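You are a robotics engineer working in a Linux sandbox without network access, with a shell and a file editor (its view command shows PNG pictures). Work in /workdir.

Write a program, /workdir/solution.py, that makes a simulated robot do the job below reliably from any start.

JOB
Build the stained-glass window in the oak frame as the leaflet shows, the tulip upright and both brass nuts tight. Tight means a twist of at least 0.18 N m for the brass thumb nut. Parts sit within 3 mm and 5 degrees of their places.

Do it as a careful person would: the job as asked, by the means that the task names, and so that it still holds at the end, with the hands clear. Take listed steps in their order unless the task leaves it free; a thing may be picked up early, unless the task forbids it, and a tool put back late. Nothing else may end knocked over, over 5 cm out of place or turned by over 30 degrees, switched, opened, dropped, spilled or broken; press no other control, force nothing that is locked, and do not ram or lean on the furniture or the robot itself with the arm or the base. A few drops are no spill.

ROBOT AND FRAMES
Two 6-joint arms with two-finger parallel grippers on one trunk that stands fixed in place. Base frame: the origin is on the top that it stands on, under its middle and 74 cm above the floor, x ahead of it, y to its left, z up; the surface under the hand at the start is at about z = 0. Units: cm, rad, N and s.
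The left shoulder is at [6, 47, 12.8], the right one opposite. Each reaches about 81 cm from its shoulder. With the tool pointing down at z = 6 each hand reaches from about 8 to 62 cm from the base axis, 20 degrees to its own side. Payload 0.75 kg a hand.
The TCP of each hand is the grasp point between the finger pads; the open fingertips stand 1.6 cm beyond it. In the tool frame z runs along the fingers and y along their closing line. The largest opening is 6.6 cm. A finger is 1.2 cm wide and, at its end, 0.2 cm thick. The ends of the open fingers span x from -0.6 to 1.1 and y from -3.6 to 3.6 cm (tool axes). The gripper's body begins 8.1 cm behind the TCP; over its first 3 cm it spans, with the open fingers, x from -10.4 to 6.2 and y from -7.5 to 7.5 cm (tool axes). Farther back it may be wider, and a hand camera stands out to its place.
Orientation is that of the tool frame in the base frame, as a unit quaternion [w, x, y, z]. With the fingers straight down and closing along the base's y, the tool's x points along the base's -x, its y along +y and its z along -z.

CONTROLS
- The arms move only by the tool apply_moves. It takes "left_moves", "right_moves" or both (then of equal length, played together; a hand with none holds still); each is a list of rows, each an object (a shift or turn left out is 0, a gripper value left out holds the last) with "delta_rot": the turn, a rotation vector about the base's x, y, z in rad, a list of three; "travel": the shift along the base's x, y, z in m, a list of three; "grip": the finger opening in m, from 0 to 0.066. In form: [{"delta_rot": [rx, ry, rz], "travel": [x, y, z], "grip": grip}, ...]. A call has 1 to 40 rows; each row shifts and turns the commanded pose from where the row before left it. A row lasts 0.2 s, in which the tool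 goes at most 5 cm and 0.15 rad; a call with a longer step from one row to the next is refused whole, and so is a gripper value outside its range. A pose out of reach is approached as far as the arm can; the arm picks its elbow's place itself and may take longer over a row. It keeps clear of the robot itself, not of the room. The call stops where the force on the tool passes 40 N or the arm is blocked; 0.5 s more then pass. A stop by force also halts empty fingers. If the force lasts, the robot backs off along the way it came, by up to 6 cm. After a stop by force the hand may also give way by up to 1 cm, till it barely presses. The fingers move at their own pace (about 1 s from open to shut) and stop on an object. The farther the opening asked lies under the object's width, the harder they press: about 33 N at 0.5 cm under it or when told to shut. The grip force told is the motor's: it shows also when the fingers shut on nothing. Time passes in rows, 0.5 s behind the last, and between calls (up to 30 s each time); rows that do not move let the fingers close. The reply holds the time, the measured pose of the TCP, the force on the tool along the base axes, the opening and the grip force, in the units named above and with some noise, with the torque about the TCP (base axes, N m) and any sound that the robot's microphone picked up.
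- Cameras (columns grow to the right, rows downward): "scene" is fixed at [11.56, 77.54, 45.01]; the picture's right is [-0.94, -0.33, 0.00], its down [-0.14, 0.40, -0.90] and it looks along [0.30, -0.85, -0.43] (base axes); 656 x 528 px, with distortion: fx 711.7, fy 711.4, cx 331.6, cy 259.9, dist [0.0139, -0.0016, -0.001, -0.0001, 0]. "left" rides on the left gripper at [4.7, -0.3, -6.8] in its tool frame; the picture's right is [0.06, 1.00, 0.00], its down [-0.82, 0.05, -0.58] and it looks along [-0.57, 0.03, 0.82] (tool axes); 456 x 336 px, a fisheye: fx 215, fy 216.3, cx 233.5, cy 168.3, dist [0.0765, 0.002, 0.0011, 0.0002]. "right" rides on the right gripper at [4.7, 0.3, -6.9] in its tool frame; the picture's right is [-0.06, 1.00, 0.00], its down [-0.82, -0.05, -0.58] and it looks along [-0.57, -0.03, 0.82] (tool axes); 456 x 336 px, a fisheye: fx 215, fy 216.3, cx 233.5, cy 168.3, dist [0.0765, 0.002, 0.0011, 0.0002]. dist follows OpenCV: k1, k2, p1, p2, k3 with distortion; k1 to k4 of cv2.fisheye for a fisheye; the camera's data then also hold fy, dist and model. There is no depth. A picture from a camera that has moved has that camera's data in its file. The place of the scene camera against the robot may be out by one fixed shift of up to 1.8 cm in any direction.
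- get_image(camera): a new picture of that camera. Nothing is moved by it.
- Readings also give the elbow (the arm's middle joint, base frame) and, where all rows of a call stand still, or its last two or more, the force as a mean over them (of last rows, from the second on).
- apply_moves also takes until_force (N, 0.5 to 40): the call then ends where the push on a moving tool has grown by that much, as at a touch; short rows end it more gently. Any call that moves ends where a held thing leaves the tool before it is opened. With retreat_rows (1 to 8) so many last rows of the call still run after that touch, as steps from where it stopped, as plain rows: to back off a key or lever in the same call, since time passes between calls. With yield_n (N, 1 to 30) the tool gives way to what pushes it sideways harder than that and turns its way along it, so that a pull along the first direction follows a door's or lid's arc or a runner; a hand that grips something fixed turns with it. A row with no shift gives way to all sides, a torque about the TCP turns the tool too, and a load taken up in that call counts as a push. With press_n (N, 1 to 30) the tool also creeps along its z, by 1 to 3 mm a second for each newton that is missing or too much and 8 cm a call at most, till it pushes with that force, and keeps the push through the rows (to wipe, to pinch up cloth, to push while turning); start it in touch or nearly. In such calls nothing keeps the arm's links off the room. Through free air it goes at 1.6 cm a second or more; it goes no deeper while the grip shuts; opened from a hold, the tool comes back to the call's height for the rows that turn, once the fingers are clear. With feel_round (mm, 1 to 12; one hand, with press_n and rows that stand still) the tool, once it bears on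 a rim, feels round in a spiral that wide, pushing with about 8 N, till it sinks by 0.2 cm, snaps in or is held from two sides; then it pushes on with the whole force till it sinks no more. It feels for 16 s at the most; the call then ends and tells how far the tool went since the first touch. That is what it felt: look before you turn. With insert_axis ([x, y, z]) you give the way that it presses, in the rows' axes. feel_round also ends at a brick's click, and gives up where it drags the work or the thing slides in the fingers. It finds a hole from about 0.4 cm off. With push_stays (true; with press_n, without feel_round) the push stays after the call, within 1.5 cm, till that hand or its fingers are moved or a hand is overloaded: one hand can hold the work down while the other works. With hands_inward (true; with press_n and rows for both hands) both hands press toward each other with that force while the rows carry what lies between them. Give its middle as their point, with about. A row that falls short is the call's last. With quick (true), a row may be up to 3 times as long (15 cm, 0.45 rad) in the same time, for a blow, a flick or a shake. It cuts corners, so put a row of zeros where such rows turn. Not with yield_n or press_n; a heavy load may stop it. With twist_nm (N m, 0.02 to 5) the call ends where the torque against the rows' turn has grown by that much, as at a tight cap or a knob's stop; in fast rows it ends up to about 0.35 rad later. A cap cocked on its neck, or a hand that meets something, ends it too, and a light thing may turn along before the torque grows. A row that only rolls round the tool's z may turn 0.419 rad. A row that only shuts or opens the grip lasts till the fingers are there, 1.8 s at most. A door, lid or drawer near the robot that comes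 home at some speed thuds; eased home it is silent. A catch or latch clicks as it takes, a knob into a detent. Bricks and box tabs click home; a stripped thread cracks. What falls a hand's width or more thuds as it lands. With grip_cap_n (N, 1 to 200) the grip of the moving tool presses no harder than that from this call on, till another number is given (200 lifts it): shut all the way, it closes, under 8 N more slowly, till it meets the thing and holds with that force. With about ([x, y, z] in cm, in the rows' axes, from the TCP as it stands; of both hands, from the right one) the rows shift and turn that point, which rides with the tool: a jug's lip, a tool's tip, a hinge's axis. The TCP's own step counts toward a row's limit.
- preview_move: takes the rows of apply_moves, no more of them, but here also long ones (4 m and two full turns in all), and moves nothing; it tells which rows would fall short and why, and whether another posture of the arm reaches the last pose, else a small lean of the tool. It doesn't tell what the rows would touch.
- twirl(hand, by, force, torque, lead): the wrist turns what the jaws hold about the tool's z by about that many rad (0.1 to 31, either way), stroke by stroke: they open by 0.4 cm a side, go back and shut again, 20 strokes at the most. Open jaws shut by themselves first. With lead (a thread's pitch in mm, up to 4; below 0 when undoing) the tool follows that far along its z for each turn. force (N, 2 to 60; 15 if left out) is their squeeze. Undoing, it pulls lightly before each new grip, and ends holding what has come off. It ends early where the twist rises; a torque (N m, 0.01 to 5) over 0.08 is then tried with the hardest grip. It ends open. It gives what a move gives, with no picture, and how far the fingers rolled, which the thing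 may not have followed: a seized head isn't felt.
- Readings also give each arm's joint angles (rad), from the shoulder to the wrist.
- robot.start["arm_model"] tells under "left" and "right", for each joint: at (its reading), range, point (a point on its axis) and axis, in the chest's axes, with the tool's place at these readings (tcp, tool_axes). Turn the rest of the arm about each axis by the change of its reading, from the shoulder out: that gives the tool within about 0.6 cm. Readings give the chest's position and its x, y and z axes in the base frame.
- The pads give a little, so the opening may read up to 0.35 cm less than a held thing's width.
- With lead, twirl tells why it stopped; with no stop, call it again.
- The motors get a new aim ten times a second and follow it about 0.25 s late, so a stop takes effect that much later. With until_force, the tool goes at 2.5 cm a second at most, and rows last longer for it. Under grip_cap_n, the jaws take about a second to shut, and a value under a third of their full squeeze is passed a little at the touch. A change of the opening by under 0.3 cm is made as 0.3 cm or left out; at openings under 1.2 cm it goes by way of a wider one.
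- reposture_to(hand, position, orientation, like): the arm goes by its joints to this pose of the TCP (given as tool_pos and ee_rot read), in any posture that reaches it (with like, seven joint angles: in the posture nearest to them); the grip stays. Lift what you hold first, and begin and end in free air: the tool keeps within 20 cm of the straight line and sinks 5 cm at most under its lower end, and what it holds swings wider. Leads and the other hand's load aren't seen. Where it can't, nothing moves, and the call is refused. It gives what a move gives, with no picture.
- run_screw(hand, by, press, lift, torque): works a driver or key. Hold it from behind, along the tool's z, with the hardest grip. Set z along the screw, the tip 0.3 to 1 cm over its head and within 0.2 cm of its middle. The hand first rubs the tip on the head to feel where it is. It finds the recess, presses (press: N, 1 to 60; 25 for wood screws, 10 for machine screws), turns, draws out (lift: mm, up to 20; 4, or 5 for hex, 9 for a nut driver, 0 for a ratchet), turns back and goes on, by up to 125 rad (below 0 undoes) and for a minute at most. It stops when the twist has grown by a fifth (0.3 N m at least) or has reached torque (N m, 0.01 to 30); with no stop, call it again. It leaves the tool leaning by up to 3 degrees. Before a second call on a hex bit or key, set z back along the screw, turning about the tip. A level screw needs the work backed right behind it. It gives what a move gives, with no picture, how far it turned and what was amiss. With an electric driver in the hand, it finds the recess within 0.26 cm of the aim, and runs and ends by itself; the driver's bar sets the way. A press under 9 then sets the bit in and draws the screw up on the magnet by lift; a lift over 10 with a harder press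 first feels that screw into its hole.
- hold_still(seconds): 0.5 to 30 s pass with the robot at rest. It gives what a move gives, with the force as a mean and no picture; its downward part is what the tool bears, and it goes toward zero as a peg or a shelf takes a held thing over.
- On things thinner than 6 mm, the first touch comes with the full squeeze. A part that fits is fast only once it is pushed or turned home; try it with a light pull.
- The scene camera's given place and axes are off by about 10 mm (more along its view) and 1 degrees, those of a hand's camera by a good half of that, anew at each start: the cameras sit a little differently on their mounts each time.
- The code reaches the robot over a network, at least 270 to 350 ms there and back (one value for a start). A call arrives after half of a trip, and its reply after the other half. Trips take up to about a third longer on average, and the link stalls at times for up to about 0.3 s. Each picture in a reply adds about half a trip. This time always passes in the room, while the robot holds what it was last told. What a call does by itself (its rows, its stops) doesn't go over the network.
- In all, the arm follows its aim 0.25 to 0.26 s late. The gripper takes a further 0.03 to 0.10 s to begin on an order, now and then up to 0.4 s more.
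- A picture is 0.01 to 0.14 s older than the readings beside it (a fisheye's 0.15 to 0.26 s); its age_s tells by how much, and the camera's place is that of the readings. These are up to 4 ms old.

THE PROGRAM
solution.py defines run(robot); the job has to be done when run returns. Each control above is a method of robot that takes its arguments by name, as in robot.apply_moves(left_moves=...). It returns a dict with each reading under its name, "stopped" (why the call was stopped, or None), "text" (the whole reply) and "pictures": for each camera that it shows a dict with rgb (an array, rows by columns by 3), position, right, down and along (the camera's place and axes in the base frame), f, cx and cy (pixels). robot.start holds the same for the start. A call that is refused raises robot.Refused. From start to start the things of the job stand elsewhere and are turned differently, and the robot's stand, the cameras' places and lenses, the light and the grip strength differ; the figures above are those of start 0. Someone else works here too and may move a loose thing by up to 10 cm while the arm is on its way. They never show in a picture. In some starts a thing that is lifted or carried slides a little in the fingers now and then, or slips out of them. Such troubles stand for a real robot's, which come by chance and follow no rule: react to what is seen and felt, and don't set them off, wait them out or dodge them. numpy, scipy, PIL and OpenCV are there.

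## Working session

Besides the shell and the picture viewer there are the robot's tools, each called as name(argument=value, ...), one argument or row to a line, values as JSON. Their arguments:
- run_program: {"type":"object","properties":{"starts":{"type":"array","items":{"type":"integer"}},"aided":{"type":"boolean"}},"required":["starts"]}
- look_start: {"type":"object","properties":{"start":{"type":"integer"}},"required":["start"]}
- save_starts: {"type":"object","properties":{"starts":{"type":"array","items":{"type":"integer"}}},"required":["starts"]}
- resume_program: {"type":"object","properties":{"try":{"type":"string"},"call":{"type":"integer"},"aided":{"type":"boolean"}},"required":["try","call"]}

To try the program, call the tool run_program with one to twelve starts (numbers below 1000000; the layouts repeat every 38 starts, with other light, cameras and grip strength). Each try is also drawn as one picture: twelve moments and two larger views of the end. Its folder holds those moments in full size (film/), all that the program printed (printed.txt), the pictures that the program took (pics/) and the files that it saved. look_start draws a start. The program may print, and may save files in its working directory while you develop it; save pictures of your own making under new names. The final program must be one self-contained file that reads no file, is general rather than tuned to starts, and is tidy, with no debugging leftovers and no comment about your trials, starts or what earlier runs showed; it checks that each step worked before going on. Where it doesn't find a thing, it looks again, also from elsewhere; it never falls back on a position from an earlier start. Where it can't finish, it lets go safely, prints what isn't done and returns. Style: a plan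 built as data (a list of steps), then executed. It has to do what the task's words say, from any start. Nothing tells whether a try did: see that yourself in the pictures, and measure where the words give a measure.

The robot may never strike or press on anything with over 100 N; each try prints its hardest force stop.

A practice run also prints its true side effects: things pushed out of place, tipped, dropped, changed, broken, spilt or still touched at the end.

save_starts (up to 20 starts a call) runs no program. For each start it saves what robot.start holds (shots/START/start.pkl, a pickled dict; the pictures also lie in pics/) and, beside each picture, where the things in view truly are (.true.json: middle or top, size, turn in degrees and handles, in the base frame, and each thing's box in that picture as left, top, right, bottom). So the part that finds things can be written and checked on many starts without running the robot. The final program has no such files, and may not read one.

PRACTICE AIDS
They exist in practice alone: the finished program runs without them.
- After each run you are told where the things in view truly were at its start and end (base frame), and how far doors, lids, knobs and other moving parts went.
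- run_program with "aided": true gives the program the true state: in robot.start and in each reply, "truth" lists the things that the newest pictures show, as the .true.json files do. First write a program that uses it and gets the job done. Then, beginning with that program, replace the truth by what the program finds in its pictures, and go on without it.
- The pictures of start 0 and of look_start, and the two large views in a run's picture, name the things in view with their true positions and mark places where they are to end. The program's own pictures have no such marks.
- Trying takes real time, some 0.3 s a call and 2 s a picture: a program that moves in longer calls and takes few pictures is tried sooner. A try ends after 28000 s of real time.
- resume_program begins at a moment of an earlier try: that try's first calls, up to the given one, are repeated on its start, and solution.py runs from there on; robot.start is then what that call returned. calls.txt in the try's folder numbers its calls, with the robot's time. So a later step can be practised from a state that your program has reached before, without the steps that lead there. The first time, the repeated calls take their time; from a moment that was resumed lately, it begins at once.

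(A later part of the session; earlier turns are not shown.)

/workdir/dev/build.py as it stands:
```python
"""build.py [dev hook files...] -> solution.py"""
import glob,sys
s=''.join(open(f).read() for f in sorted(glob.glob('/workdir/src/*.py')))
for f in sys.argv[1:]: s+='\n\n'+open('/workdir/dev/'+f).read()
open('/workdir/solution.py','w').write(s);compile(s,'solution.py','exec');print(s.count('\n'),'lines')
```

run_program(
  starts=[716,700,709,688,712,691,693,697,698,715,690],
  aided=true,
)

```text
start 716: the program ran to its end; ended at 2213 s after 811 calls; force stops 0; side effects: none; picture: runs/031_start716/film.png
truly, at the start (base frame, cm): oak frame middle [41.4, -12.5, 11.0], turned -179.0 degrees; long lead strip middle [38.7, -26.0, 10.0], turned -94.0 degrees; long lead strip middle [38.3, -31.8, 10.0], turned -94.0 degrees; short lead strip middle [17.4, -1.5, 0.6], turned -157.0 degrees; short lead strip middle [12.2, -17.8, 0.6], turned -31.0 degrees; short lead strip middle [10.3, -30.1, 0.6], turned 162.0 degrees; blue pane middle [32.0, 14.4, 4.6], turned -88.0 degrees; leaf pane middle [23.2, 22.6, 4.6], turned -88.0 degrees; blue pane middle [14.7, 22.3, 4.6], turned -88.0 degrees; amber pane middle [23.5, 14.0, 4.6], turned -88.0 degrees; tulip pane middle [15.0, 13.7, 4.6], turned -88.0 degrees; amber pane middle [31.7, 23.0, 4.6], turned -88.0 degrees; top rail middle [38.0, -41.7, 1.5], turned -29.0 degrees; brass thumb nut middle [45.5, -28.5, 1.5], turned -85.0 degrees; pane rack middle [23.4, 18.3, 1.0], turned -88.0 degrees; window leaflet middle [52.3, 26.3, 13.3], turned -86.0 degrees
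truly, at the end (base frame, cm): oak frame middle [41.6, -14.2, 11.0], turned 173.0 degrees; long lead strip middle [38.5, -13.8, 10.0], turned -7.0 degrees; long lead strip middle [44.8, -14.7, 10.0], turned -7.0 degrees; short lead strip middle [41.7, -14.2, 11.3], turned -8.0 degrees; short lead strip middle [35.3, -13.4, 11.3], turned -8.0 degrees; short lead strip middle [48.0, -15.1, 11.3], turned -8.0 degrees; blue pane middle [35.3, -13.4, 7.2], turned 172.0 degrees; leaf pane middle [41.7, -14.2, 7.2], turned -8.0 degrees; blue pane middle [48.1, -15.1, 7.2], turned 172.0 degrees; amber pane middle [35.4, -13.4, 15.4], turned 173.0 degrees; tulip pane middle [41.6, -14.2, 15.4], turned 173.0 degrees; amber pane middle [48.0, -15.1, 15.4], turned -8.0 degrees; top rail middle [41.7, -14.2, 19.7], turned 173.0 degrees; brass thumb nut middle [31.3, -12.9, 22.2], turned 7.0 degrees; burr shaft middle [36.5, 47.5, 7.5], turned -90.0 degrees; crank middle [24.2, 47.5, 3.0], turned 0.0 degrees
done 14 t=2213 cpu=107 ['7@324:the short strip rests on another side', '13@762:the fingers missed the nut', '13@782:the fingers missed the nut']

start 700: the program ran to its end; ended at 2202 s after 798 calls; force stops 0; side effects: none; picture: runs/031_start700/film.png
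truly, at the start (base frame, cm): oak frame middle [38.6, -6.9, 11.0], turned -179.0 degrees; long lead strip middle [40.6, -26.1, 10.0], turned -90.0 degrees; long lead strip middle [40.6, -32.0, 10.0], turned -90.0 degrees; short lead strip middle [33.0, -36.1, 1.4], turned 105.0 degrees; short lead strip middle [12.9, -31.8, 0.6], turned 50.0 degrees; short lead strip middle [14.0, -9.4, 0.6], turned 86.0 degrees; blue pane middle [32.7, 9.3, 4.6], turned -96.0 degrees; leaf pane middle [25.2, 18.8, 4.6], turned -96.0 degrees; blue pane middle [16.7, 19.7, 4.6], turned -96.0 degrees; amber pane middle [24.2, 10.2, 4.6], turned -96.0 degrees; tulip pane middle [15.8, 11.2, 4.6], turned -96.0 degrees; amber pane middle [33.6, 17.8, 4.6], turned -96.0 degrees; top rail middle [17.7, -19.7, 1.0], turned -177.0 degrees; brass thumb nut middle [29.7, -43.4, 1.5], turned 157.0 degrees; brass thumb nut middle [44.9, -15.4, 1.5], turned -111.0 degrees; pane rack middle [24.7, 14.5, 1.0], turned -96.0 degrees
truly, at the end (base frame, cm): oak frame middle [38.7, -7.8, 11.0], turned 177.0 degrees; long lead strip middle [35.5, -7.6, 10.0], turned -3.0 degrees; long lead strip middle [41.9, -7.9, 10.0], turned -3.0 degrees; short lead strip middle [38.7, -7.8, 11.3], turned -3.0 degrees; short lead strip middle [32.3, -7.5, 11.3], turned -3.0 degrees; short lead strip middle [45.1, -8.1, 11.3], turned -2.0 degrees; blue pane middle [32.3, -7.5, 7.2], turned 177.0 degrees; leaf pane middle [38.7, -7.8, 7.2], turned 177.0 degrees; blue pane middle [45.0, -8.1, 7.2], turned 177.0 degrees; amber pane middle [32.3, -7.5, 15.4], turned 177.0 degrees; tulip pane middle [38.6, -7.8, 15.4], turned 177.0 degrees; amber pane middle [45.1, -8.1, 15.4], turned -2.0 degrees; top rail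 middle [38.6, -7.8, 19.7], turned -3.0 degrees; brass thumb nut middle [28.2, -7.3, 22.2], turned -168.0 degrees; brass thumb nut middle [49.1, -8.3, 22.2], turned 137.0 degrees; burr shaft middle [36.5, 47.5, 7.5], turned -90.0 degrees
done 14 t=2202 cpu=120 ['1@95:the long strip does not come free', '10@486:the amber pane has slid in the fingers']

start 709: the program ran to its end; ended at 2681 s after 1001 calls; force stops 0; side effects: none; picture: runs/031_start709/film.png
truly, at the start (base frame, cm): oak frame middle [50.6, -4.3, 11.0], turned -174.0 degrees; long lead strip middle [45.2, -23.5, 10.0], turned -89.0 degrees; long lead strip middle [45.4, -29.4, 10.0], turned -89.0 degrees; short lead strip middle [32.0, -33.9, 1.4], turned 109.0 degrees; short lead strip middle [27.2, -2.1, 0.6], turned -101.0 degrees; short lead strip middle [50.6, -20.2, 0.6], turned -94.0 degrees; blue pane middle [40.2, 23.3, 4.6], turned -83.0 degrees; leaf pane middle [30.7, 30.9, 4.6], turned -83.0 degrees; blue pane middle [22.3, 29.9, 4.6], turned -83.0 degrees; amber pane middle [31.7, 22.3, 4.6], turned -83.0 degrees; tulip pane middle [23.3, 21.3, 4.6], turned -83.0 degrees; amber pane middle [39.2, 31.8, 4.6], turned -83.0 degrees; top rail middle [18.9, -12.6, 1.0], turned -7.0 degrees; brass thumb nut middle [48.8, 8.1, 1.5], turned 2.0 degrees; brass thumb nut middle [6.4, -20.6, 1.5], turned 81.0 degrees; pane rack middle [31.2, 26.6, 1.0], turned -83.0 degrees
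truly, at the end (base frame, cm): oak frame middle [48.9, -8.0, 11.0], turned -174.0 degrees; long lead strip middle [45.7, -8.4, 10.0], turned 6.0 degrees; long lead strip middle [52.1, -7.7, 10.0], turned 6.0 degrees; short lead strip middle [48.9, -8.0, 11.3], turned 6.0 degrees; short lead strip middle [42.5, -8.7, 11.3], turned -173.0 degrees; short lead strip middle [55.3, -7.3, 11.3], turned -174.0 degrees; blue pane middle [55.3, -7.3, 7.2], turned -174.0 degrees; leaf pane middle [48.9, -8.0, 7.2], turned 6.0 degrees; blue pane middle [42.5, -8.7, 7.2], turned 7.0 degrees; amber pane middle [42.6, -8.7, 15.4], turned 6.0 degrees; tulip pane middle [48.9, -8.1, 15.4], turned -174.0 degrees; amber pane middle [55.2, -7.3, 15.4], turned 7.0 degrees; top rail middle [48.9, -8.0, 19.7], turned -173.0 degrees; brass thumb nut middle [38.5, -9.2, 22.2], turned -110.0 degrees; burr shaft middle [41.5, 52.5, 7.5], turned -90.0 degrees; crank middle [29.2, 52.5, 3.0], turned 0.0 degrees
done 14 t=2680 cpu=142 ['7@384:the short strip has slid in the fingers', '7@390:the short strip has slid in the fingers']

start 688: the program ran to its end; ended at 2229 s after 832 calls; force stops 0; side effects: none; picture: runs/031_start688/film.png
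truly, at the start (base frame, cm): oak frame middle [33.2, -3.3, 11.0], turned 89.0 degrees; long lead strip middle [38.2, -28.7, 10.0], turned -93.0 degrees; long lead strip middle [37.9, -34.6, 10.0], turned -93.0 degrees; short lead strip middle [46.6, -11.1, 0.6], turned -53.0 degrees; short lead strip middle [33.7, -32.7, 1.4], turned 118.0 degrees; short lead strip middle [18.3, -23.9, 0.5], turned 178.0 degrees; blue pane middle [40.7, 19.9, 4.6], turned -81.0 degrees; leaf pane middle [30.9, 27.0, 4.6], turned -81.0 degrees; blue pane middle [22.5, 25.7, 4.6], turned -81.0 degrees; amber pane middle [32.3, 18.5, 4.6], turned -81.0 degrees; tulip pane middle [23.9, 17.2, 4.6], turned -81.0 degrees; amber pane middle [39.3, 28.4, 4.6], turned -81.0 degrees; top rail middle [24.5, -47.9, 1.4], turned 52.0 degrees; brass thumb nut middle [19.4, -15.4, 1.5], turned -87.0 degrees; brass thumb nut middle [45.7, -0.2, 1.5], turned -47.0 degrees; pane rack middle [31.6, 22.8, 1.0], turned -81.0 degrees
truly, at the end (base frame, cm): oak frame middle [33.2, -3.3, 11.0], turned 89.0 degrees; long lead strip middle [33.1, -6.5, 10.0], turned 89.0 degrees; long lead strip middle [33.3, -0.1, 10.0], turned 88.0 degrees; short lead strip middle [33.0, -9.8, 11.3], turned 89.0 degrees; short lead strip middle [33.2, -3.3, 11.3], turned -92.0 degrees; short lead strip middle [33.4, 3.1, 11.3], turned 89.0 degrees; blue pane middle [33.3, 3.1, 7.2], turned 89.0 degrees; leaf pane middle [33.2, -3.3, 7.2], turned 89.0 degrees; blue pane middle [33.0, -9.8, 7.2], turned 88.0 degrees; amber pane middle [33.0, -9.8, 15.4], turned -92.0 degrees; tulip pane middle [33.2, -3.3, 15.4], turned -91.0 degrees; amber pane middle [33.4, 3.1, 15.4], turned 89.0 degrees; top rail middle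 [33.1, -3.2, 19.7], turned -91.0 degrees; brass thumb nut middle [32.9, -13.8, 22.2], turned -138.0 degrees; brass thumb nut middle [33.4, 7.1, 22.2], turned -42.0 degrees; burr shaft middle [41.5, 47.5, 7.5], turned -90.0 degrees
done 14 t=2229 cpu=130 ['7@404:the short strip rests on another side', '7@409:the short strip rests on another side', '7@421:the short strip has slid in the fingers']

start 712: the program ran to its end; ended at 2604 s after 955 calls; force stops 0; side effects: none; picture: runs/031_start712/film.png
truly, at the start (base frame, cm): oak frame middle [26.3, -4.5, 11.0], turned -83.0 degrees; long lead strip middle [39.4, -27.8, 10.0], turned -70.0 degrees; long lead strip middle [41.4, -33.4, 10.0], turned -70.0 degrees; short lead strip middle [17.0, -39.0, 0.6], turned -33.0 degrees; short lead strip middle [38.7, -1.6, 0.6], turned 50.0 degrees; short lead strip middle [32.3, -26.4, 0.5], turned 30.0 degrees; blue pane middle [33.7, 24.7, 4.6], turned -60.0 degrees; leaf pane middle [22.1, 28.0, 4.6], turned -60.0 degrees; blue pane middle [14.7, 23.8, 4.6], turned -60.0 degrees; amber pane middle [26.3, 20.5, 4.6], turned -60.0 degrees; tulip pane middle [18.9, 16.3, 4.6], turned -60.0 degrees; amber pane middle [29.5, 32.2, 4.6], turned -60.0 degrees; top rail middle [41.4, -38.3, 1.8], turned 14.0 degrees; brass thumb nut middle [11.9, -9.4, 1.5], turned 105.0 degrees; brass thumb nut middle [42.0, -8.4, 1.5], turned -133.0 degrees; pane rack middle [24.2, 24.2, 1.0], turned -60.0 degrees
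truly, at the end (base frame, cm): oak frame middle [26.3, -4.5, 11.0], turned -83.0 degrees; long lead strip middle [26.7, -7.7, 10.0], turned -83.0 degrees; long lead strip middle [26.0, -1.3, 10.0], turned -83.0 degrees; short lead strip middle [26.4, -4.5, 11.3], turned -83.0 degrees; short lead strip middle [27.1, -10.9, 11.3], turned 96.0 degrees; short lead strip middle [25.6, 1.9, 11.3], turned -83.0 degrees; blue pane middle [27.1, -10.9, 7.2], turned -84.0 degrees; leaf pane middle [26.3, -4.5, 7.2], turned -83.0 degrees; blue pane middle [25.6, 2.0, 7.2], turned 97.0 degrees; amber pane middle [25.6, 1.8, 15.4], turned -83.0 degrees; tulip pane middle [26.4, -4.5, 15.4], turned -83.0 degrees; amber pane middle [27.1, -10.9, 15.4], turned 97.0 degrees; top rail middle [26.3, -4.4, 19.7], turned 97.0 degrees; brass thumb nut middle [25.1, 5.9, 22.2], turned 52.0 degrees; brass thumb nut middle [27.6, -14.9, 22.2], turned -175.0 degrees; burr shaft middle [36.5, 47.5, 7.5], turned -90.0 degrees
done 14 t=2604 cpu=159 ['0@169:the long strip has slid in the fingers', '1@302:the long strip has slid in the fingers', '6@499:the short strip rests on another side', '7@549:the short strip has slipped out of the finge']

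start 691: the program ran to its end; ended at 2457 s after 889 calls; force stops 0; side effects: none; picture: runs/031_start691/film.png
truly, at the start (base frame, cm): oak frame middle [25.8, -0.9, 11.0], turned -10.0 degrees; long lead strip middle [45.0, -22.8, 10.0], turned -89.0 degrees; long lead strip middle [45.0, -28.7, 10.0], turned -89.0 degrees; short lead strip middle [51.0, -13.6, 0.6], turned -127.0 degrees; short lead strip middle [43.6, -14.5, 0.6], turned -58.0 degrees; short lead strip middle [24.7, -12.9, 0.6], turned -88.0 degrees; blue pane middle [38.0, 20.7, 4.6], turned -97.0 degrees; leaf pane middle [30.6, 30.3, 4.6], turned -97.0 degrees; blue pane middle [22.2, 31.4, 4.6], turned -97.0 degrees; amber pane middle [29.5, 21.8, 4.6], turned -97.0 degrees; tulip pane middle [21.1, 22.8, 4.6], turned -97.0 degrees; amber pane middle [39.0, 29.3, 4.6], turned -97.0 degrees; top rail middle [41.4, -38.0, 1.5], turned 26.0 degrees; brass thumb nut middle [14.6, -14.5, 1.5], turned 16.0 degrees; brass thumb nut middle [48.5, -7.6, 1.5], turned -159.0 degrees; pane rack middle [30.1, 26.0, 1.0], turned -97.0 degrees
truly, at the end (base frame, cm): oak frame middle [25.5, 3.1, 11.0], turned -9.0 degrees; long lead strip middle [28.7, 2.6, 10.0], turned -9.0 degrees; long lead strip middle [22.4, 3.6, 10.0], turned -9.0 degrees; short lead strip middle [31.9, 2.1, 11.3], turned -9.0 degrees; short lead strip middle [25.5, 3.1, 11.3], turned -9.0 degrees; short lead strip middle [19.2, 4.1, 11.3], turned 171.0 degrees; blue pane middle [31.8, 2.1, 7.2], turned 171.0 degrees; leaf pane middle [25.5, 3.1, 7.2], turned 171.0 degrees; blue pane middle [19.2, 4.1, 7.2], turned -9.0 degrees; amber pane middle [31.9, 2.1, 15.4], turned -9.0 degrees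; tulip pane middle [25.6, 3.1, 15.4], turned -9.0 degrees; amber pane middle [19.2, 4.1, 15.4], turned 171.0 degrees; top rail middle [25.5, 3.2, 19.7], turned 171.0 degrees; brass thumb nut middle [15.2, 4.8, 22.2], turned -69.0 degrees; brass thumb nut middle [35.9, 1.5, 22.2], turned 73.0 degrees; burr shaft middle [41.5, 52.5, 7.5], turned -90.0 degrees
done 14 t=2457 cpu=169 ['7@397:the short strip is not seen where it was']

start 693: the program ran to its end; ended at 3557 s after 1301 calls; force stops 0; side effects: none; picture: runs/031_start693/film.png
truly, at the start (base frame, cm): oak frame middle [43.3, -17.2, 11.0], turned -11.0 degrees; long lead strip middle [41.4, -31.0, 10.0], turned -92.0 degrees; long lead strip middle [41.2, -36.9, 10.0], turned -92.0 degrees; short lead strip middle [48.0, -40.3, 0.6], turned 84.0 degrees; short lead strip middle [50.5, -33.5, 0.6], turned -22.0 degrees; short lead strip middle [22.1, -5.1, 0.6], turned 79.0 degrees; blue pane middle [31.2, 11.1, 4.6], turned -86.0 degrees; leaf pane middle [22.1, 19.1, 4.6], turned -86.0 degrees; blue pane middle [13.6, 18.5, 4.6], turned -86.0 degrees; amber pane middle [22.7, 10.5, 4.6], turned -86.0 degrees; tulip pane middle [14.2, 9.9, 4.6], turned -86.0 degrees; amber pane middle [30.6, 19.7, 4.6], turned -86.0 degrees; top rail middle [17.5, -24.5, 1.0], turned -97.0 degrees; brass thumb nut middle [18.4, -47.6, 1.5], turned 14.0 degrees; brass thumb nut middle [32.5, -42.0, 2.3], turned -91.0 degrees; pane rack middle [22.4, 14.8, 1.0], turned -86.0 degrees
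truly, at the end (base frame, cm): oak frame middle [43.2, -19.3, 11.0], turned -20.0 degrees; long lead strip middle [46.3, -20.4, 10.0], turned -20.0 degrees; long lead strip middle [40.2, -18.3, 10.0], turned -20.0 degrees; short lead strip middle [43.3, -19.4, 11.3], turned -19.0 degrees; short lead strip middle [49.3, -21.5, 11.3], turned -19.0 degrees; short lead strip middle [37.2, -17.2, 11.3], turned -20.0 degrees; blue pane middle [49.3, -21.5, 7.2], turned 161.0 degrees; leaf pane middle [43.3, -19.4, 7.2], turned -20.0 degrees; blue pane middle [37.2, -17.2, 7.2], turned 161.0 degrees; amber pane middle [49.3, -21.5, 15.4], turned 161.0 degrees; tulip pane middle [43.3, -19.4, 15.4], turned 160.0 degrees; amber pane middle [37.3, -17.2, 15.4], turned 160.0 degrees; top rail middle [43.1, -19.4, 19.7], turned -20.0 degrees; brass thumb nut middle [53.1, -22.9, 22.2], turned 58.0 degrees; brass thumb nut middle [33.4, -15.8, 22.2], turned -115.0 degrees; burr shaft middle [41.5, 42.5, 7.5], turned -90.0 degrees
done 14 t=3557 cpu=147 ['0@91:the long strip has slid in the fingers', '0@176:the long strip has slid in the fingers', '0@264:the long strip has slid in the fingers', '0@345:the long strip has slid in the fingers', '7@779:the short strip has slid in the fingers', '12@996:the fingers do not get round the brass nut', '12@1159:the fingers missed the nut']

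start 697: the program ran to its end; ended at 2842 s after 1030 calls; force stops 0; side effects: none; picture: runs/031_start697/film.png
truly, at the start (base frame, cm): oak frame middle [34.0, -5.6, 11.0], turned -174.0 degrees; long lead strip middle [50.5, -26.9, 10.0], turned -99.0 degrees; long lead strip middle [49.7, -32.7, 10.0], turned -99.0 degrees; short lead strip middle [18.9, 6.9, 0.6], turned 27.0 degrees; short lead strip middle [18.2, -21.3, 0.6], turned 46.0 degrees; short lead strip middle [37.5, -17.1, 0.6], turned 172.0 degrees; blue pane middle [39.3, 26.1, 4.6], turned -75.0 degrees; leaf pane middle [28.8, 32.1, 4.6], turned -75.0 degrees; blue pane middle [20.6, 29.9, 4.6], turned -75.0 degrees; amber pane middle [31.1, 23.8, 4.6], turned -75.0 degrees; tulip pane middle [22.9, 21.6, 4.6], turned -75.0 degrees; amber pane middle [37.0, 34.4, 4.6], turned -75.0 degrees; top rail middle [32.9, -40.3, 1.4], turned -28.0 degrees; brass thumb nut middle [37.1, 5.5, 1.5], turned -95.0 degrees; brass thumb nut middle [44.3, -16.9, 1.5], turned -69.0 degrees; pane rack middle [30.0, 28.0, 1.0], turned -75.0 degrees
truly, at the end (base frame, cm): oak frame middle [34.5, -7.8, 11.0], turned 177.0 degrees; long lead strip middle [31.3, -7.6, 10.0], turned -3.0 degrees; long lead strip middle [37.7, -7.9, 10.0], turned -3.0 degrees; short lead strip middle [40.9, -8.1, 11.3], turned -3.0 degrees; short lead strip middle [34.5, -7.8, 11.3], turned 177.0 degrees; short lead strip middle [28.1, -7.5, 11.3], turned -3.0 degrees; blue pane middle [40.9, -8.1, 7.2], turned -3.0 degrees; leaf pane middle [34.5, -7.8, 7.2], turned -3.0 degrees; blue pane middle [28.1, -7.4, 7.2], turned -2.0 degrees; amber pane middle [28.2, -7.5, 15.4], turned -3.0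 degrees; tulip pane middle [34.6, -7.8, 15.4], turned -3.0 degrees; amber pane middle [40.9, -8.1, 15.4], turned -3.0 degrees; top rail middle [34.5, -7.7, 19.7], turned 177.0 degrees; brass thumb nut middle [45.0, -8.3, 22.2], turned -132.0 degrees; brass thumb nut middle [24.1, -7.2, 22.2], turned -46.0 degrees; burr shaft middle [41.5, 52.5, 7.5], turned -90.0 degrees
done 14 t=2842 cpu=136 ['12@708:the brass nut has slipped out of the finger', '13@977:the fingers missed the nut', '13@998:the fingers missed the nut']

start 698: the program ran to its end; ended at 2051 s after 781 calls; force stops 0; side effects: none; picture: runs/031_start698/film.png
truly, at the start (base frame, cm): oak frame middle [14.5, -19.6, 11.0], turned -137.0 degrees; long lead strip middle [43.7, -41.8, 10.0], turned -90.0 degrees; long lead strip middle [43.7, -47.7, 10.0], turned -90.0 degrees; short lead strip middle [53.6, -28.8, 0.6], turned -76.0 degrees; short lead strip middle [29.9, -59.2, 0.6], turned 134.0 degrees; short lead strip middle [43.0, -56.8, 0.6], turned 167.0 degrees; blue pane middle [41.0, -0.9, 4.6], turned -109.0 degrees; leaf pane middle [35.8, 10.0, 4.6], turned -109.0 degrees; blue pane middle [27.7, 12.7, 4.6], turned -109.0 degrees; amber pane middle [33.0, 1.9, 4.6], turned -109.0 degrees; tulip pane middle [24.9, 4.6, 4.6], turned -109.0 degrees; amber pane middle [43.8, 7.2, 4.6], turned -109.0 degrees; top rail middle [49.1, -36.7, 1.0], turned -3.0 degrees; brass thumb nut middle [37.6, -21.5, 1.5], turned 65.0 degrees; brass thumb nut middle [31.6, -53.3, 2.3], turned 61.0 degrees; wooden grip middle [35.5, 47.0, 1.8], turned -90.0 degrees
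truly, at the end (base frame, cm): oak frame middle [14.5, -19.5, 11.0], turned -137.0 degrees; long lead strip middle [12.1, -21.7, 10.0], turned 43.0 degrees; long lead strip middle [16.8, -17.4, 10.0], turned 43.0 degrees; short lead strip middle [14.5, -19.5, 11.3], turned -137.0 degrees; short lead strip middle [9.7, -23.9, 11.3], turned 43.0 degrees; short lead strip middle [19.2, -15.2, 11.3], turned -137.0 degrees; blue pane middle [9.8, -23.9, 7.2], turned 42.0 degrees; leaf pane middle [14.5, -19.5, 7.2], turned 43.0 degrees; blue pane middle [19.2, -15.2, 7.2], turned 43.0 degrees; amber pane middle [9.8, -23.9, 15.4], turned 43.0 degrees; tulip pane middle [14.4, -19.6, 15.4], turned 43.0 degrees; amber pane middle [19.2, -15.2, 15.4], turned -137.0 degrees; top rail middle [14.5, -19.4, 19.7], turned 43.0 degrees; brass thumb nut middle [6.8, -26.6, 22.2], turned 136.0 degrees; brass thumb nut middle [22.2, -12.4, 22.2], turned 116.0 degrees; burr shaft middle [41.5, 32.5, 7.5], turned -90.0 degrees
done 14 t=2051 cpu=105 ['12@525:the brass nut is not seen where it was']

start 715: the program ran to its end; ended at 2607 s after 982 calls; force stops 0; side effects: none; picture: runs/031_start715/film.png
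truly, at the start (base frame, cm): oak frame middle [24.5, -6.1, 11.0], turned 177.0 degrees; long lead strip middle [43.3, -21.2, 10.0], turned -87.0 degrees; long lead strip middle [43.7, -27.1, 10.0], turned -87.0 degrees; short lead strip middle [51.3, -28.8, 0.6], turned -45.0 degrees; short lead strip middle [44.3, 3.2, 0.6], turned 22.0 degrees; short lead strip middle [28.4, -30.5, 1.4], turned -154.0 degrees; blue pane middle [29.8, 16.6, 4.6], turned -80.0 degrees; leaf pane middle [19.9, 23.6, 4.6], turned -80.0 degrees; blue pane middle [11.5, 22.1, 4.6], turned -80.0 degrees; amber pane middle [21.4, 15.1, 4.6], turned -80.0 degrees; tulip pane middle [13.0, 13.7, 4.6], turned -80.0 degrees; amber pane middle [28.3, 25.1, 4.6], turned -80.0 degrees; top rail middle [36.5, -37.9, 1.4], turned -11.0 degrees; brass thumb nut middle [13.7, -22.4, 1.5], turned 141.0 degrees; brass thumb nut middle [44.7, -3.1, 1.5], turned -22.0 degrees; strip board middle [33.4, -27.0, 1.9], turned -87.0 degrees
truly, at the end (base frame, cm): oak frame middle [24.6, -6.3, 11.0], turned 176.0 degrees; long lead strip middle [21.4, -6.1, 10.0], turned -4.0 degrees; long lead strip middle [27.8, -6.5, 10.0], turned -3.0 degrees; short lead strip middle [18.1, -5.9, 11.3], turned -4.0 degrees; short lead strip middle [24.5, -6.3, 11.3], turned -4.0 degrees; short lead strip middle [30.9, -6.6, 11.3], turned 176.0 degrees; blue pane middle [18.1, -5.9, 7.2], turned 176.0 degrees; leaf pane middle [24.5, -6.3, 7.2], turned 176.0 degrees; blue pane middle [31.0, -6.6, 7.2], turned -4.0 degrees; amber pane middle [18.2, -5.8, 15.4], turned -3.0 degrees; tulip pane middle [24.6, -6.3, 15.4], turned 176.0 degrees; amber pane middle [31.0, -6.6, 15.4], turned -4.0 degrees; top rail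 middle [24.5, -6.2, 19.7], turned -4.0 degrees; brass thumb nut middle [14.1, -5.6, 22.2], turned 124.0 degrees; brass thumb nut middle [35.0, -6.9, 22.2], turned 164.0 degrees; burr shaft middle [41.5, 52.5, 7.5], turned -90.0 degrees
done 14 t=2607 cpu=135 ['7@443:the short strip rests on another side']

start 690: the program ran to its end; ended at 2905 s after 1083 calls; force stops 0; side effects: none; picture: runs/031_start690/film.png
truly, at the start (base frame, cm): oak frame middle [27.7, -3.0, 11.0], turned 18.0 degrees; long lead strip middle [42.5, -22.2, 10.0], turned -92.0 degrees; long lead strip middle [42.3, -28.1, 10.0], turned -92.0 degrees; short lead strip middle [53.4, -8.3, 0.6], turned -91.0 degrees; short lead strip middle [22.3, -15.1, 0.6], turned -155.0 degrees; short lead strip middle [36.1, -26.9, 1.4], turned -6.0 degrees; blue pane middle [34.9, 20.4, 4.6], turned -96.0 degrees; leaf pane middle [27.3, 29.8, 4.6], turned -96.0 degrees; blue pane middle [18.8, 30.7, 4.6], turned -96.0 degrees; amber pane middle [26.4, 21.2, 4.6], turned -96.0 degrees; tulip pane middle [18.0, 22.1, 4.6], turned -96.0 degrees; amber pane middle [35.7, 28.9, 4.6], turned -96.0 degrees; top rail middle [30.1, -42.2, 1.0], turned -169.0 degrees; brass thumb nut middle [59.9, -17.4, 1.5], turned 20.0 degrees; brass thumb nut middle [60.6, -2.9, 1.5], turned 144.0 degrees; strip board middle [32.1, -27.0, 1.9], turned -92.0 degrees
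truly, at the end (base frame, cm): oak frame middle [27.6, -2.9, 11.0], turned 19.0 degrees; long lead strip middle [24.6, -3.9, 10.0], turned 19.0 degrees; long lead strip middle [30.7, -1.9, 10.0], turned 19.0 degrees; short lead strip middle [27.7, -2.9, 11.3], turned -161.0 degrees; short lead strip middle [21.6, -4.9, 11.3], turned -161.0 degrees; short lead strip middle [33.7, -0.8, 11.3], turned 19.0 degrees; blue pane middle [21.6, -4.9, 7.2], turned 18.0 degrees; leaf pane middle [27.6, -2.9, 7.2], turned 19.0 degrees; blue pane middle [33.7, -0.8, 7.2], turned -161.0 degrees; amber pane middle [33.7, -0.8, 15.4], turned -161.0 degrees; tulip pane middle [27.6, -2.9, 15.4], turned -161.0 degrees; amber pane middle [21.6, -4.9, 15.4], turned -162.0 degrees; top rail middle [27.7, -2.9, 19.7], turned -161.0 degrees; brass thumb nut middle [17.8, -6.2, 22.2], turned 90.0 degrees; brass thumb nut middle [37.5, 0.5, 22.2], turned -80.0 degrees; burr shaft middle [41.5, 52.5, 7.5], turned -90.0 degrees
done 14 t=2905 cpu=143 ['0@89:the long strip is not seen in its place', '1@146:the long strip has slid in the fingers', '1@176:the long strip has slid in the fingers', '12@786:the brass nut is not seen where it was']
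```

```bash
cd /workdir; cp solution.py tmp/solution_dev031.py; python3 dev/build.py; cp solution.py tmp/final_a.py; for d in runs/031_*; do echo "== $d"; grep -E "stroke|STEP 1[23]|TROUBLE" $d/log.txt | awk '/STEP 12/{f=1} f' | grep -E "True|STEP|TROUBLE" | cut -c1-170; done | head -150
```

```text
2794 lines
== runs/031_start688
STEP 12 brass nut
  stroke 705 right lean 0 h 0.0 turned 15.84 True asked 180.0 [2.33, 33.2, 2.33, 'e grew by the amount asked; th'] [(20.7, 67.0)]
  stroke 709 right lean 0 h 0 turned 19.72 True asked 180.0 [2.49, 33.0, 2.33, 'e grew by the amount asked; th'] [(20.7, 67.0)]
  stroke 714 right lean 0 h 0 turned 23.68 True asked 180.0 [2.51, 33.0, 2.33, 'e grew by the amount asked; th'] [(20.7, -134.0)]
STEP 13 brass nut
  stroke 819 left lean 10 h 0.0 turned 2.75 True asked 180.0 [2.33, 33.4, 2.33, ' grew by the amount asked; the'] [(20.7, -138.0), (20.7, 142.0)]
  stroke 823 left lean 10 h 0.0 turned 3.76 True asked 180.0 [2.35, 33.3, 2.31, ' grew by the amount asked; the'] [(20.7, -138.0), (20.7, 142.0)]
  stroke 828 left lean 10 h 0 turned 4.19 True asked 180.0 [2.35, 33.9, 2.33, ' grew by the amount asked; the'] [(20.7, -138.0), (20.7, -41.0)]
== runs/031_start690
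STEP 12 brass nut
TROUBLE 786 the brass nut is not seen where it was
  stroke 925 right lean 10 h 0 turned 12.89 True asked 110.0 [2.41, 32.8, 2.41, 'e grew by the amount asked; th'] [(20.7, 115.0)]
  stroke 929 right lean 10 h 0 turned 17.15 True asked 110.0 [2.41, 32.7, 2.34, 'e grew by the amount asked; th'] [(20.7, 115.0)]
  stroke 933 right lean 10 h 0 turned 18.9 True asked 110.0 [2.48, 33.2, 2.34, 'e grew by the amount asked; th'] [(20.7, 115.0)]
STEP 13 brass nut
  stroke 1048 left lean 41 h 0.02 turned 102.27 True asked 130.0 [2.34, 33.1, 2.34, 'e grew by the amount asked; th'] [(20.7, 89.0), (20.8, 39.0)]
  stroke 1070 left lean 40 h 0 turned 13.34 True asked 130.0 [2.38, 33.1, 2.34, ' grew by the amount asked; the'] [(20.7, 89.0), (20.7, -58.0)]
  stroke 1074 left lean 40 h 0 turned 13.34 True asked 130.0 [2.38, 32.9, 2.34, ' grew by the amount asked; the'] [(20.7, 89.0), (20.7, -58.0)]
  stroke 1079 left lean 39 h 0 turned 23.17 True asked 130.0 [2.45, 32.9, 2.34, ' grew by the amount asked; the'] [(20.7, 90.0), (20.7, -67.0)]
== runs/031_start691
STEP 12 brass nut
  stroke 712 right lean 40 h 0.02 turned 84.02 True asked 130.0 [2.35, 30.4, 2.32, 'ue grew by the amount asked; t'] [(20.8, 150.0)]
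  stroke 721 right lean 40 h 0 turned 16.81 True asked 130.0 [2.46, 30.1, 2.35, 'e grew by the amount asked; th'] [(20.7, 150.0)]
  stroke 725 right lean 40 h 0 turned 29.46 True asked 130.0 [2.46, 30.3, 2.35, 'e grew by the amount asked; th'] [(20.7, 150.0)]
STEP 13 brass nut
  stroke 876 left lean 30 h 0.0 turned 17.69 True asked 90.0 [2.32, 30.1, 2.32, ' grew by the amount asked; the'] [(20.7, 50.0), (20.7, 73.0)]
  stroke 880 left lean 30 h 0 turned 27.4 True asked 90.0 [2.48, 29.9, 2.35, ' grew by the amount asked; the'] [(20.7, 50.0), (20.7, 73.0)]
  stroke 885 left lean 30 h 0 turned 29.22 True asked 90.0 [2.48, 30.2, 2.37, ' grew by the amount asked; the'] [(20.7, -69.0), (20.7, 73.0)]
== runs/031_start693
STEP 12 brass nut
TROUBLE 996 the fingers do not get round the brass nut
TROUBLE 1159 the fingers missed the nut
  stroke 1177 right lean 30 h 0 turned 18.07 True asked 140.0 [2.48, 27.8, 2.36, 'e grew by the amount asked; th'] [(20.7, 143.0)]
  stroke 1181 right lean 30 h 0 turned 102.51 True asked 140.0 [2.51, 27.8, 2.36, 'ue grew by the amount asked; t'] [(20.7, 143.0)]
  stroke 1186 right lean 30 h 0 turned 19.71 True asked 140.0 [2.42, 27.7, 2.39, 'e grew by the amount asked; th'] [(20.7, 58.0)]
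STEP 13 brass nut
  stroke 1284 right lean 1 h 0.0 turned 21.47 True asked 180.0 [2.33, 28.0, 2.33, 'e grew by the amount asked; th'] [(20.7, 57.0), (20.7, 88.0)]
  stroke 1288 right lean 1 h 0 turned 23.87 True asked 180.0 [2.51, 28.1, 2.36, 'e grew by the amount asked; th'] [(20.7, 57.0), (20.7, 88.0)]
  stroke 1297 right lean 1 h 0 turned 26.06 True asked 180.0 [2.51, 27.8, 2.33, 'e grew by the amount asked; th'] [(20.7, 58.0), (20.7, -115.0)]
== runs/031_start697
STEP 12 brass nut
TROUBLE 708 the brass nut has slipped out of the fingers
  stroke 809 right lean 0 h 0.0 turned 12.12 True asked 180.0 [2.34, 22.8, 2.34, 'e grew by the amount asked; th'] [(20.7, 160.0)]
  stroke 818 right lean 1 h 0 turned 64.77 True asked 180.0 [2.45, 22.9, 2.36, 'ue grew by the amount asked; t'] [(20.7, -32.0)]
  stroke 826 right lean 0 h 0 turned 16.68 True asked 180.0 [2.49, 23.8, 2.36, 'e grew by the amount asked; th'] [(20.7, -32.0)]
STEP 13 brass nut
  stroke 968 right lean 40 h 0 turned -0.18 True asked 120.0 [2.41, 23.3, 2.41, 'e grew by the amount asked; th'] [(20.7, 84.0), (20.7, -36.0)]
TROUBLE 977 the fingers missed the nut
TROUBLE 998 the fingers missed the nut
  stroke 1016 right lean 40 h 0 turned 2.67 True asked 130.0 [2.34, 22.6, 2.36, 'e grew by the amount asked; th'] [(20.7, -95.0), (20.7, -45.0)]
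  stroke 1020 right lean 39 h 0 turned 36.96 True asked 130.0 [2.34, 23.1, 2.36, 'ue grew by the amount asked; t'] [(20.7, -95.0), (20.7, -45.0)]
  stroke 1025 right lean 40 h 0 turned 1.09 True asked 130.0 [2.38, 22.7, 2.39, 'e grew by the amount asked; th'] [(20.7, -131.0), (20.7, -46.0)]
== runs/031_start698
STEP 12 brass nut
TROUBLE 525 the brass nut is not seen where it was
  stroke 663 right lean 30 h 0.02 turned 94.58 True asked 100.0 [2.34, 32.5, 2.34, 'ue grew by the amount asked; t'] [(20.8, -20.0)]
  stroke 667 right lean 30 h 0 turned 8.81 True asked 100.0 [2.37, 33.0, 2.34, 'e grew by the amount asked; th'] [(20.8, -20.0)]
  stroke 672 right lean 30 h 0 turned 10.76 True asked 100.0 [2.46, 32.6, 2.34, 'e grew by the amount asked; th'] [(20.7, 136.0)]
STEP 13 brass nut
  stroke 768 right lean 10 h 0.0 turned 35.7 True asked 180.0 [2.34, 33.3, 2.34, 'e grew by the amount asked; th'] [(20.7, 136.0), (20.8, -24.0)]
  stroke 772 right lean 10 h 0 turned -1.72 True asked 180.0 [2.4, 32.9, 2.4, 'e grew by the amount asked; th'] [(20.7, 136.0), (20.8, -24.0)]
  stroke 777 right lean 10 h 0 turned 2.33 True asked 180.0 [2.4, 33.0, 2.43, 'e grew by the amount asked; th'] [(20.7, 136.0), (20.7, 117.0)]
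== runs/031_start700
STEP 12 brass nut
  stroke 650 right lean 0 h 0.0 turned 26.41 True asked 180.0 [2.33, 32.1, 2.33, 'e grew by the amount asked; th'] [(20.8, 53.0)]
  stroke 654 right lean 0 h 0 turned 38.09 True asked 180.0 [2.48, 32.0, 2.35, 'e grew by the amount asked; th'] [(20.8, 53.0)]
  stroke 659 right lean 0 h 0 turned -2.72 True asked 180.0 [2.35, 32.0, 2.35, 'e grew by the amount asked; th'] [(20.7, -164.0)]
STEP 13 brass nut
  stroke 781 right lean 49 h 0.0 turned 27.29 True asked 120.0 [2.49, 31.6, 2.34, 'e grew by the amount asked; th'] [(20.7, -165.0), (20.7, -88.0)]
  stroke 790 right lean 50 h 0 turned -0.42 True asked 120.0 [2.48, 31.5, 2.48, 'e grew by the amount asked; th'] [(20.7, -168.0), (20.7, 137.0)]
  stroke 794 right lean 50 h 0 turned 35.84 True asked 120.0 [2.48, 31.9, 2.33, 'e grew by the amount asked; th'] [(20.7, -168.0), (20.7, 137.0)]
== runs/031_start709
STEP 12 brass nut
  stroke 672 right lean 10 h 0.02 turned 147.6 True asked 160.0 [2.32, 32.9, 2.35, 'ue grew by the amount asked; t'] [(20.8, 0.0)]
  stroke 677 right lean 9 h 0 turned 14.67 True asked 160.0 [2.46, 32.7, 2.32, 'e grew by the amount asked; th'] [(20.7, -99.0)]
  stroke 681 right lean 10 h 0 turned 15.63 True asked 160.0 [2.46, 33.6, 2.32, 'e grew by the amount asked; th'] [(20.7, -99.0)]
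STEP 13 brass nut
  stroke 978 right lean 50 h 0.05 turned 1.46 True asked 40.0 [2.37, 33.1, 2.37, 'e grew by the amount asked; th'] [(20.7, 126.0), (20.7, -106.0)]
  stroke 983 right lean 50 h 0.05 turned 3.11 True asked 40.0 [2.35, 33.4, 2.35, 'e grew by the amount asked; th'] [(20.7, 34.0), (20.7, -106.0)]
  stroke 996 right lean 50 h 0.03 turned 6.81 True asked 40.0 [2.32, 32.8, 2.32, 'e grew by the amount asked; th'] [(20.7, 22.0), (20.7, -110.0)]
== runs/031_start712
STEP 12 brass nut
  stroke 832 right lean 0 h 0.0 turned 13.03 True asked 180.0 [2.33, 32.9, 2.33, 'e grew by the amount asked; th'] [(20.7, 30.0)]
  stroke 836 right lean 0 h 0 turned 20.02 True asked 180.0 [2.47, 33.2, 2.34, 'e grew by the amount asked; th'] [(20.7, 30.0)]
  stroke 841 right lean 0 h 0 turned 24.35 True asked 180.0 [2.5, 32.7, 2.33, 'e grew by the amount asked; th'] [(20.7, -172.0)]
STEP 13 brass nut
  stroke 942 left lean 0 h 0.0 turned 17.64 True asked 180.0 [2.33, 32.8, 2.34, ' grew by the amount asked; the'] [(20.7, -105.0), (20.7, -175.0)]
  stroke 946 left lean 1 h 0 turned 21.95 True asked 180.0 [2.5, 33.0, 2.33, ' grew by the amount asked; the'] [(20.7, -105.0), (20.7, -175.0)]
  stroke 951 left lean 1 h 0 turned 24.26 True asked 180.0 [2.5, 33.4, 2.35, ' grew by the amount asked; the'] [(20.7, 52.0), (20.7, -175.0)]
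== runs/031_start715
STEP 12 brass nut
  stroke 837 right lean 30 h 0 turned 1.53 True asked 80.0 [2.47, 32.7, 2.47, 'e grew by the amount asked; th'] [(20.7, -142.0)]
  stroke 841 right lean 30 h 0 turned 1.24 True asked 80.0 [2.43, 33.2, 2.4, 'e grew by the amount asked; th'] [(20.7, -142.0)]
  stroke 846 right lean 30 h 0 turned -0.03 True asked 80.0 [2.38, 32.6, 2.38, 'e grew by the amount asked; th'] [(20.7, 126.0)]
STEP 13 brass nut
  stroke 966 right lean 10 h 0 turned 10.63 True asked 160.0 [2.35, 33.0, 2.31, 'e grew by the amount asked; th'] [(20.7, 124.0), (20.7, 179.0)]
  stroke 970 right lean 10 h 0 turned 19.82 True asked 160.0 [2.43, 33.0, 2.33, 'e grew by the amount asked; th'] [(20.7, 124.0), (20.7, 179.0)]
  stroke 974 right lean 9 h 0 turned 20.36 True asked 160.0 [2.48, 33.1, 2.33, 'e grew by the amount asked; th'] [(20.7, 124.0), (20.7, 179.0)]
== runs/031_start716
STEP 12 brass nut
  stroke 625 right lean 0 h 0.0 turned 29.21 True asked 180.0 [2.34, 32.4, 2.34, 'e grew by the amount asked; th'] [(20.8, -127.0)]
  stroke 629 right lean 0 h 0 turned 37.46 True asked 180.0 [2.46, 31.5, 2.34, 'e grew by the amount asked; th'] [(20.8, -127.0)]
  stroke 634 right lean 0 h 0 turned -3.07 True asked 180.0 [2.37, 31.9, 2.37, 'e grew by the amount asked; th'] [(20.7, 15.0)]
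STEP 13 brass nut
  stroke 753 right lean 50 h 0.02 turned 36.23 True asked 130.0 [2.34, 31.7, 2.34, 'e grew by the amount asked; th'] [(20.8, -6.0), (20.7, 15.0)]
  stroke 758 right lean 50 h 0.01 turned 56.05 True asked 130.0 [2.4, 32.0, 2.11, 'ue grew by the amount asked; t'] [(20.7, 45.0), (20.7, 15.0)]
TROUBLE 762 the fingers missed the nut
TROUBLE 782 the fingers missed the nut
  stroke 798 right lean 30 h 0 turned 29.85 True asked 110.0 [2.5, 32.6, 2.35, 'e grew by the amount asked; th'] [(20.7, 35.0), (20.7, 8.0)]
  stroke 802 right lean 30 h 0 turned 31.5 True asked 110.0 [2.46, 32.4, 2.37, 'e grew by the amount asked; th'] [(20.7, 35.0), (20.7, 8.0)]
  stroke 807 right lean 30 h 0 turned 32.25 True asked 110.0 [2.5, 32.5, 2.35, 'ue grew by the amount asked; t'] [(20.7, 34.0), (20.7, 8.0)]
```

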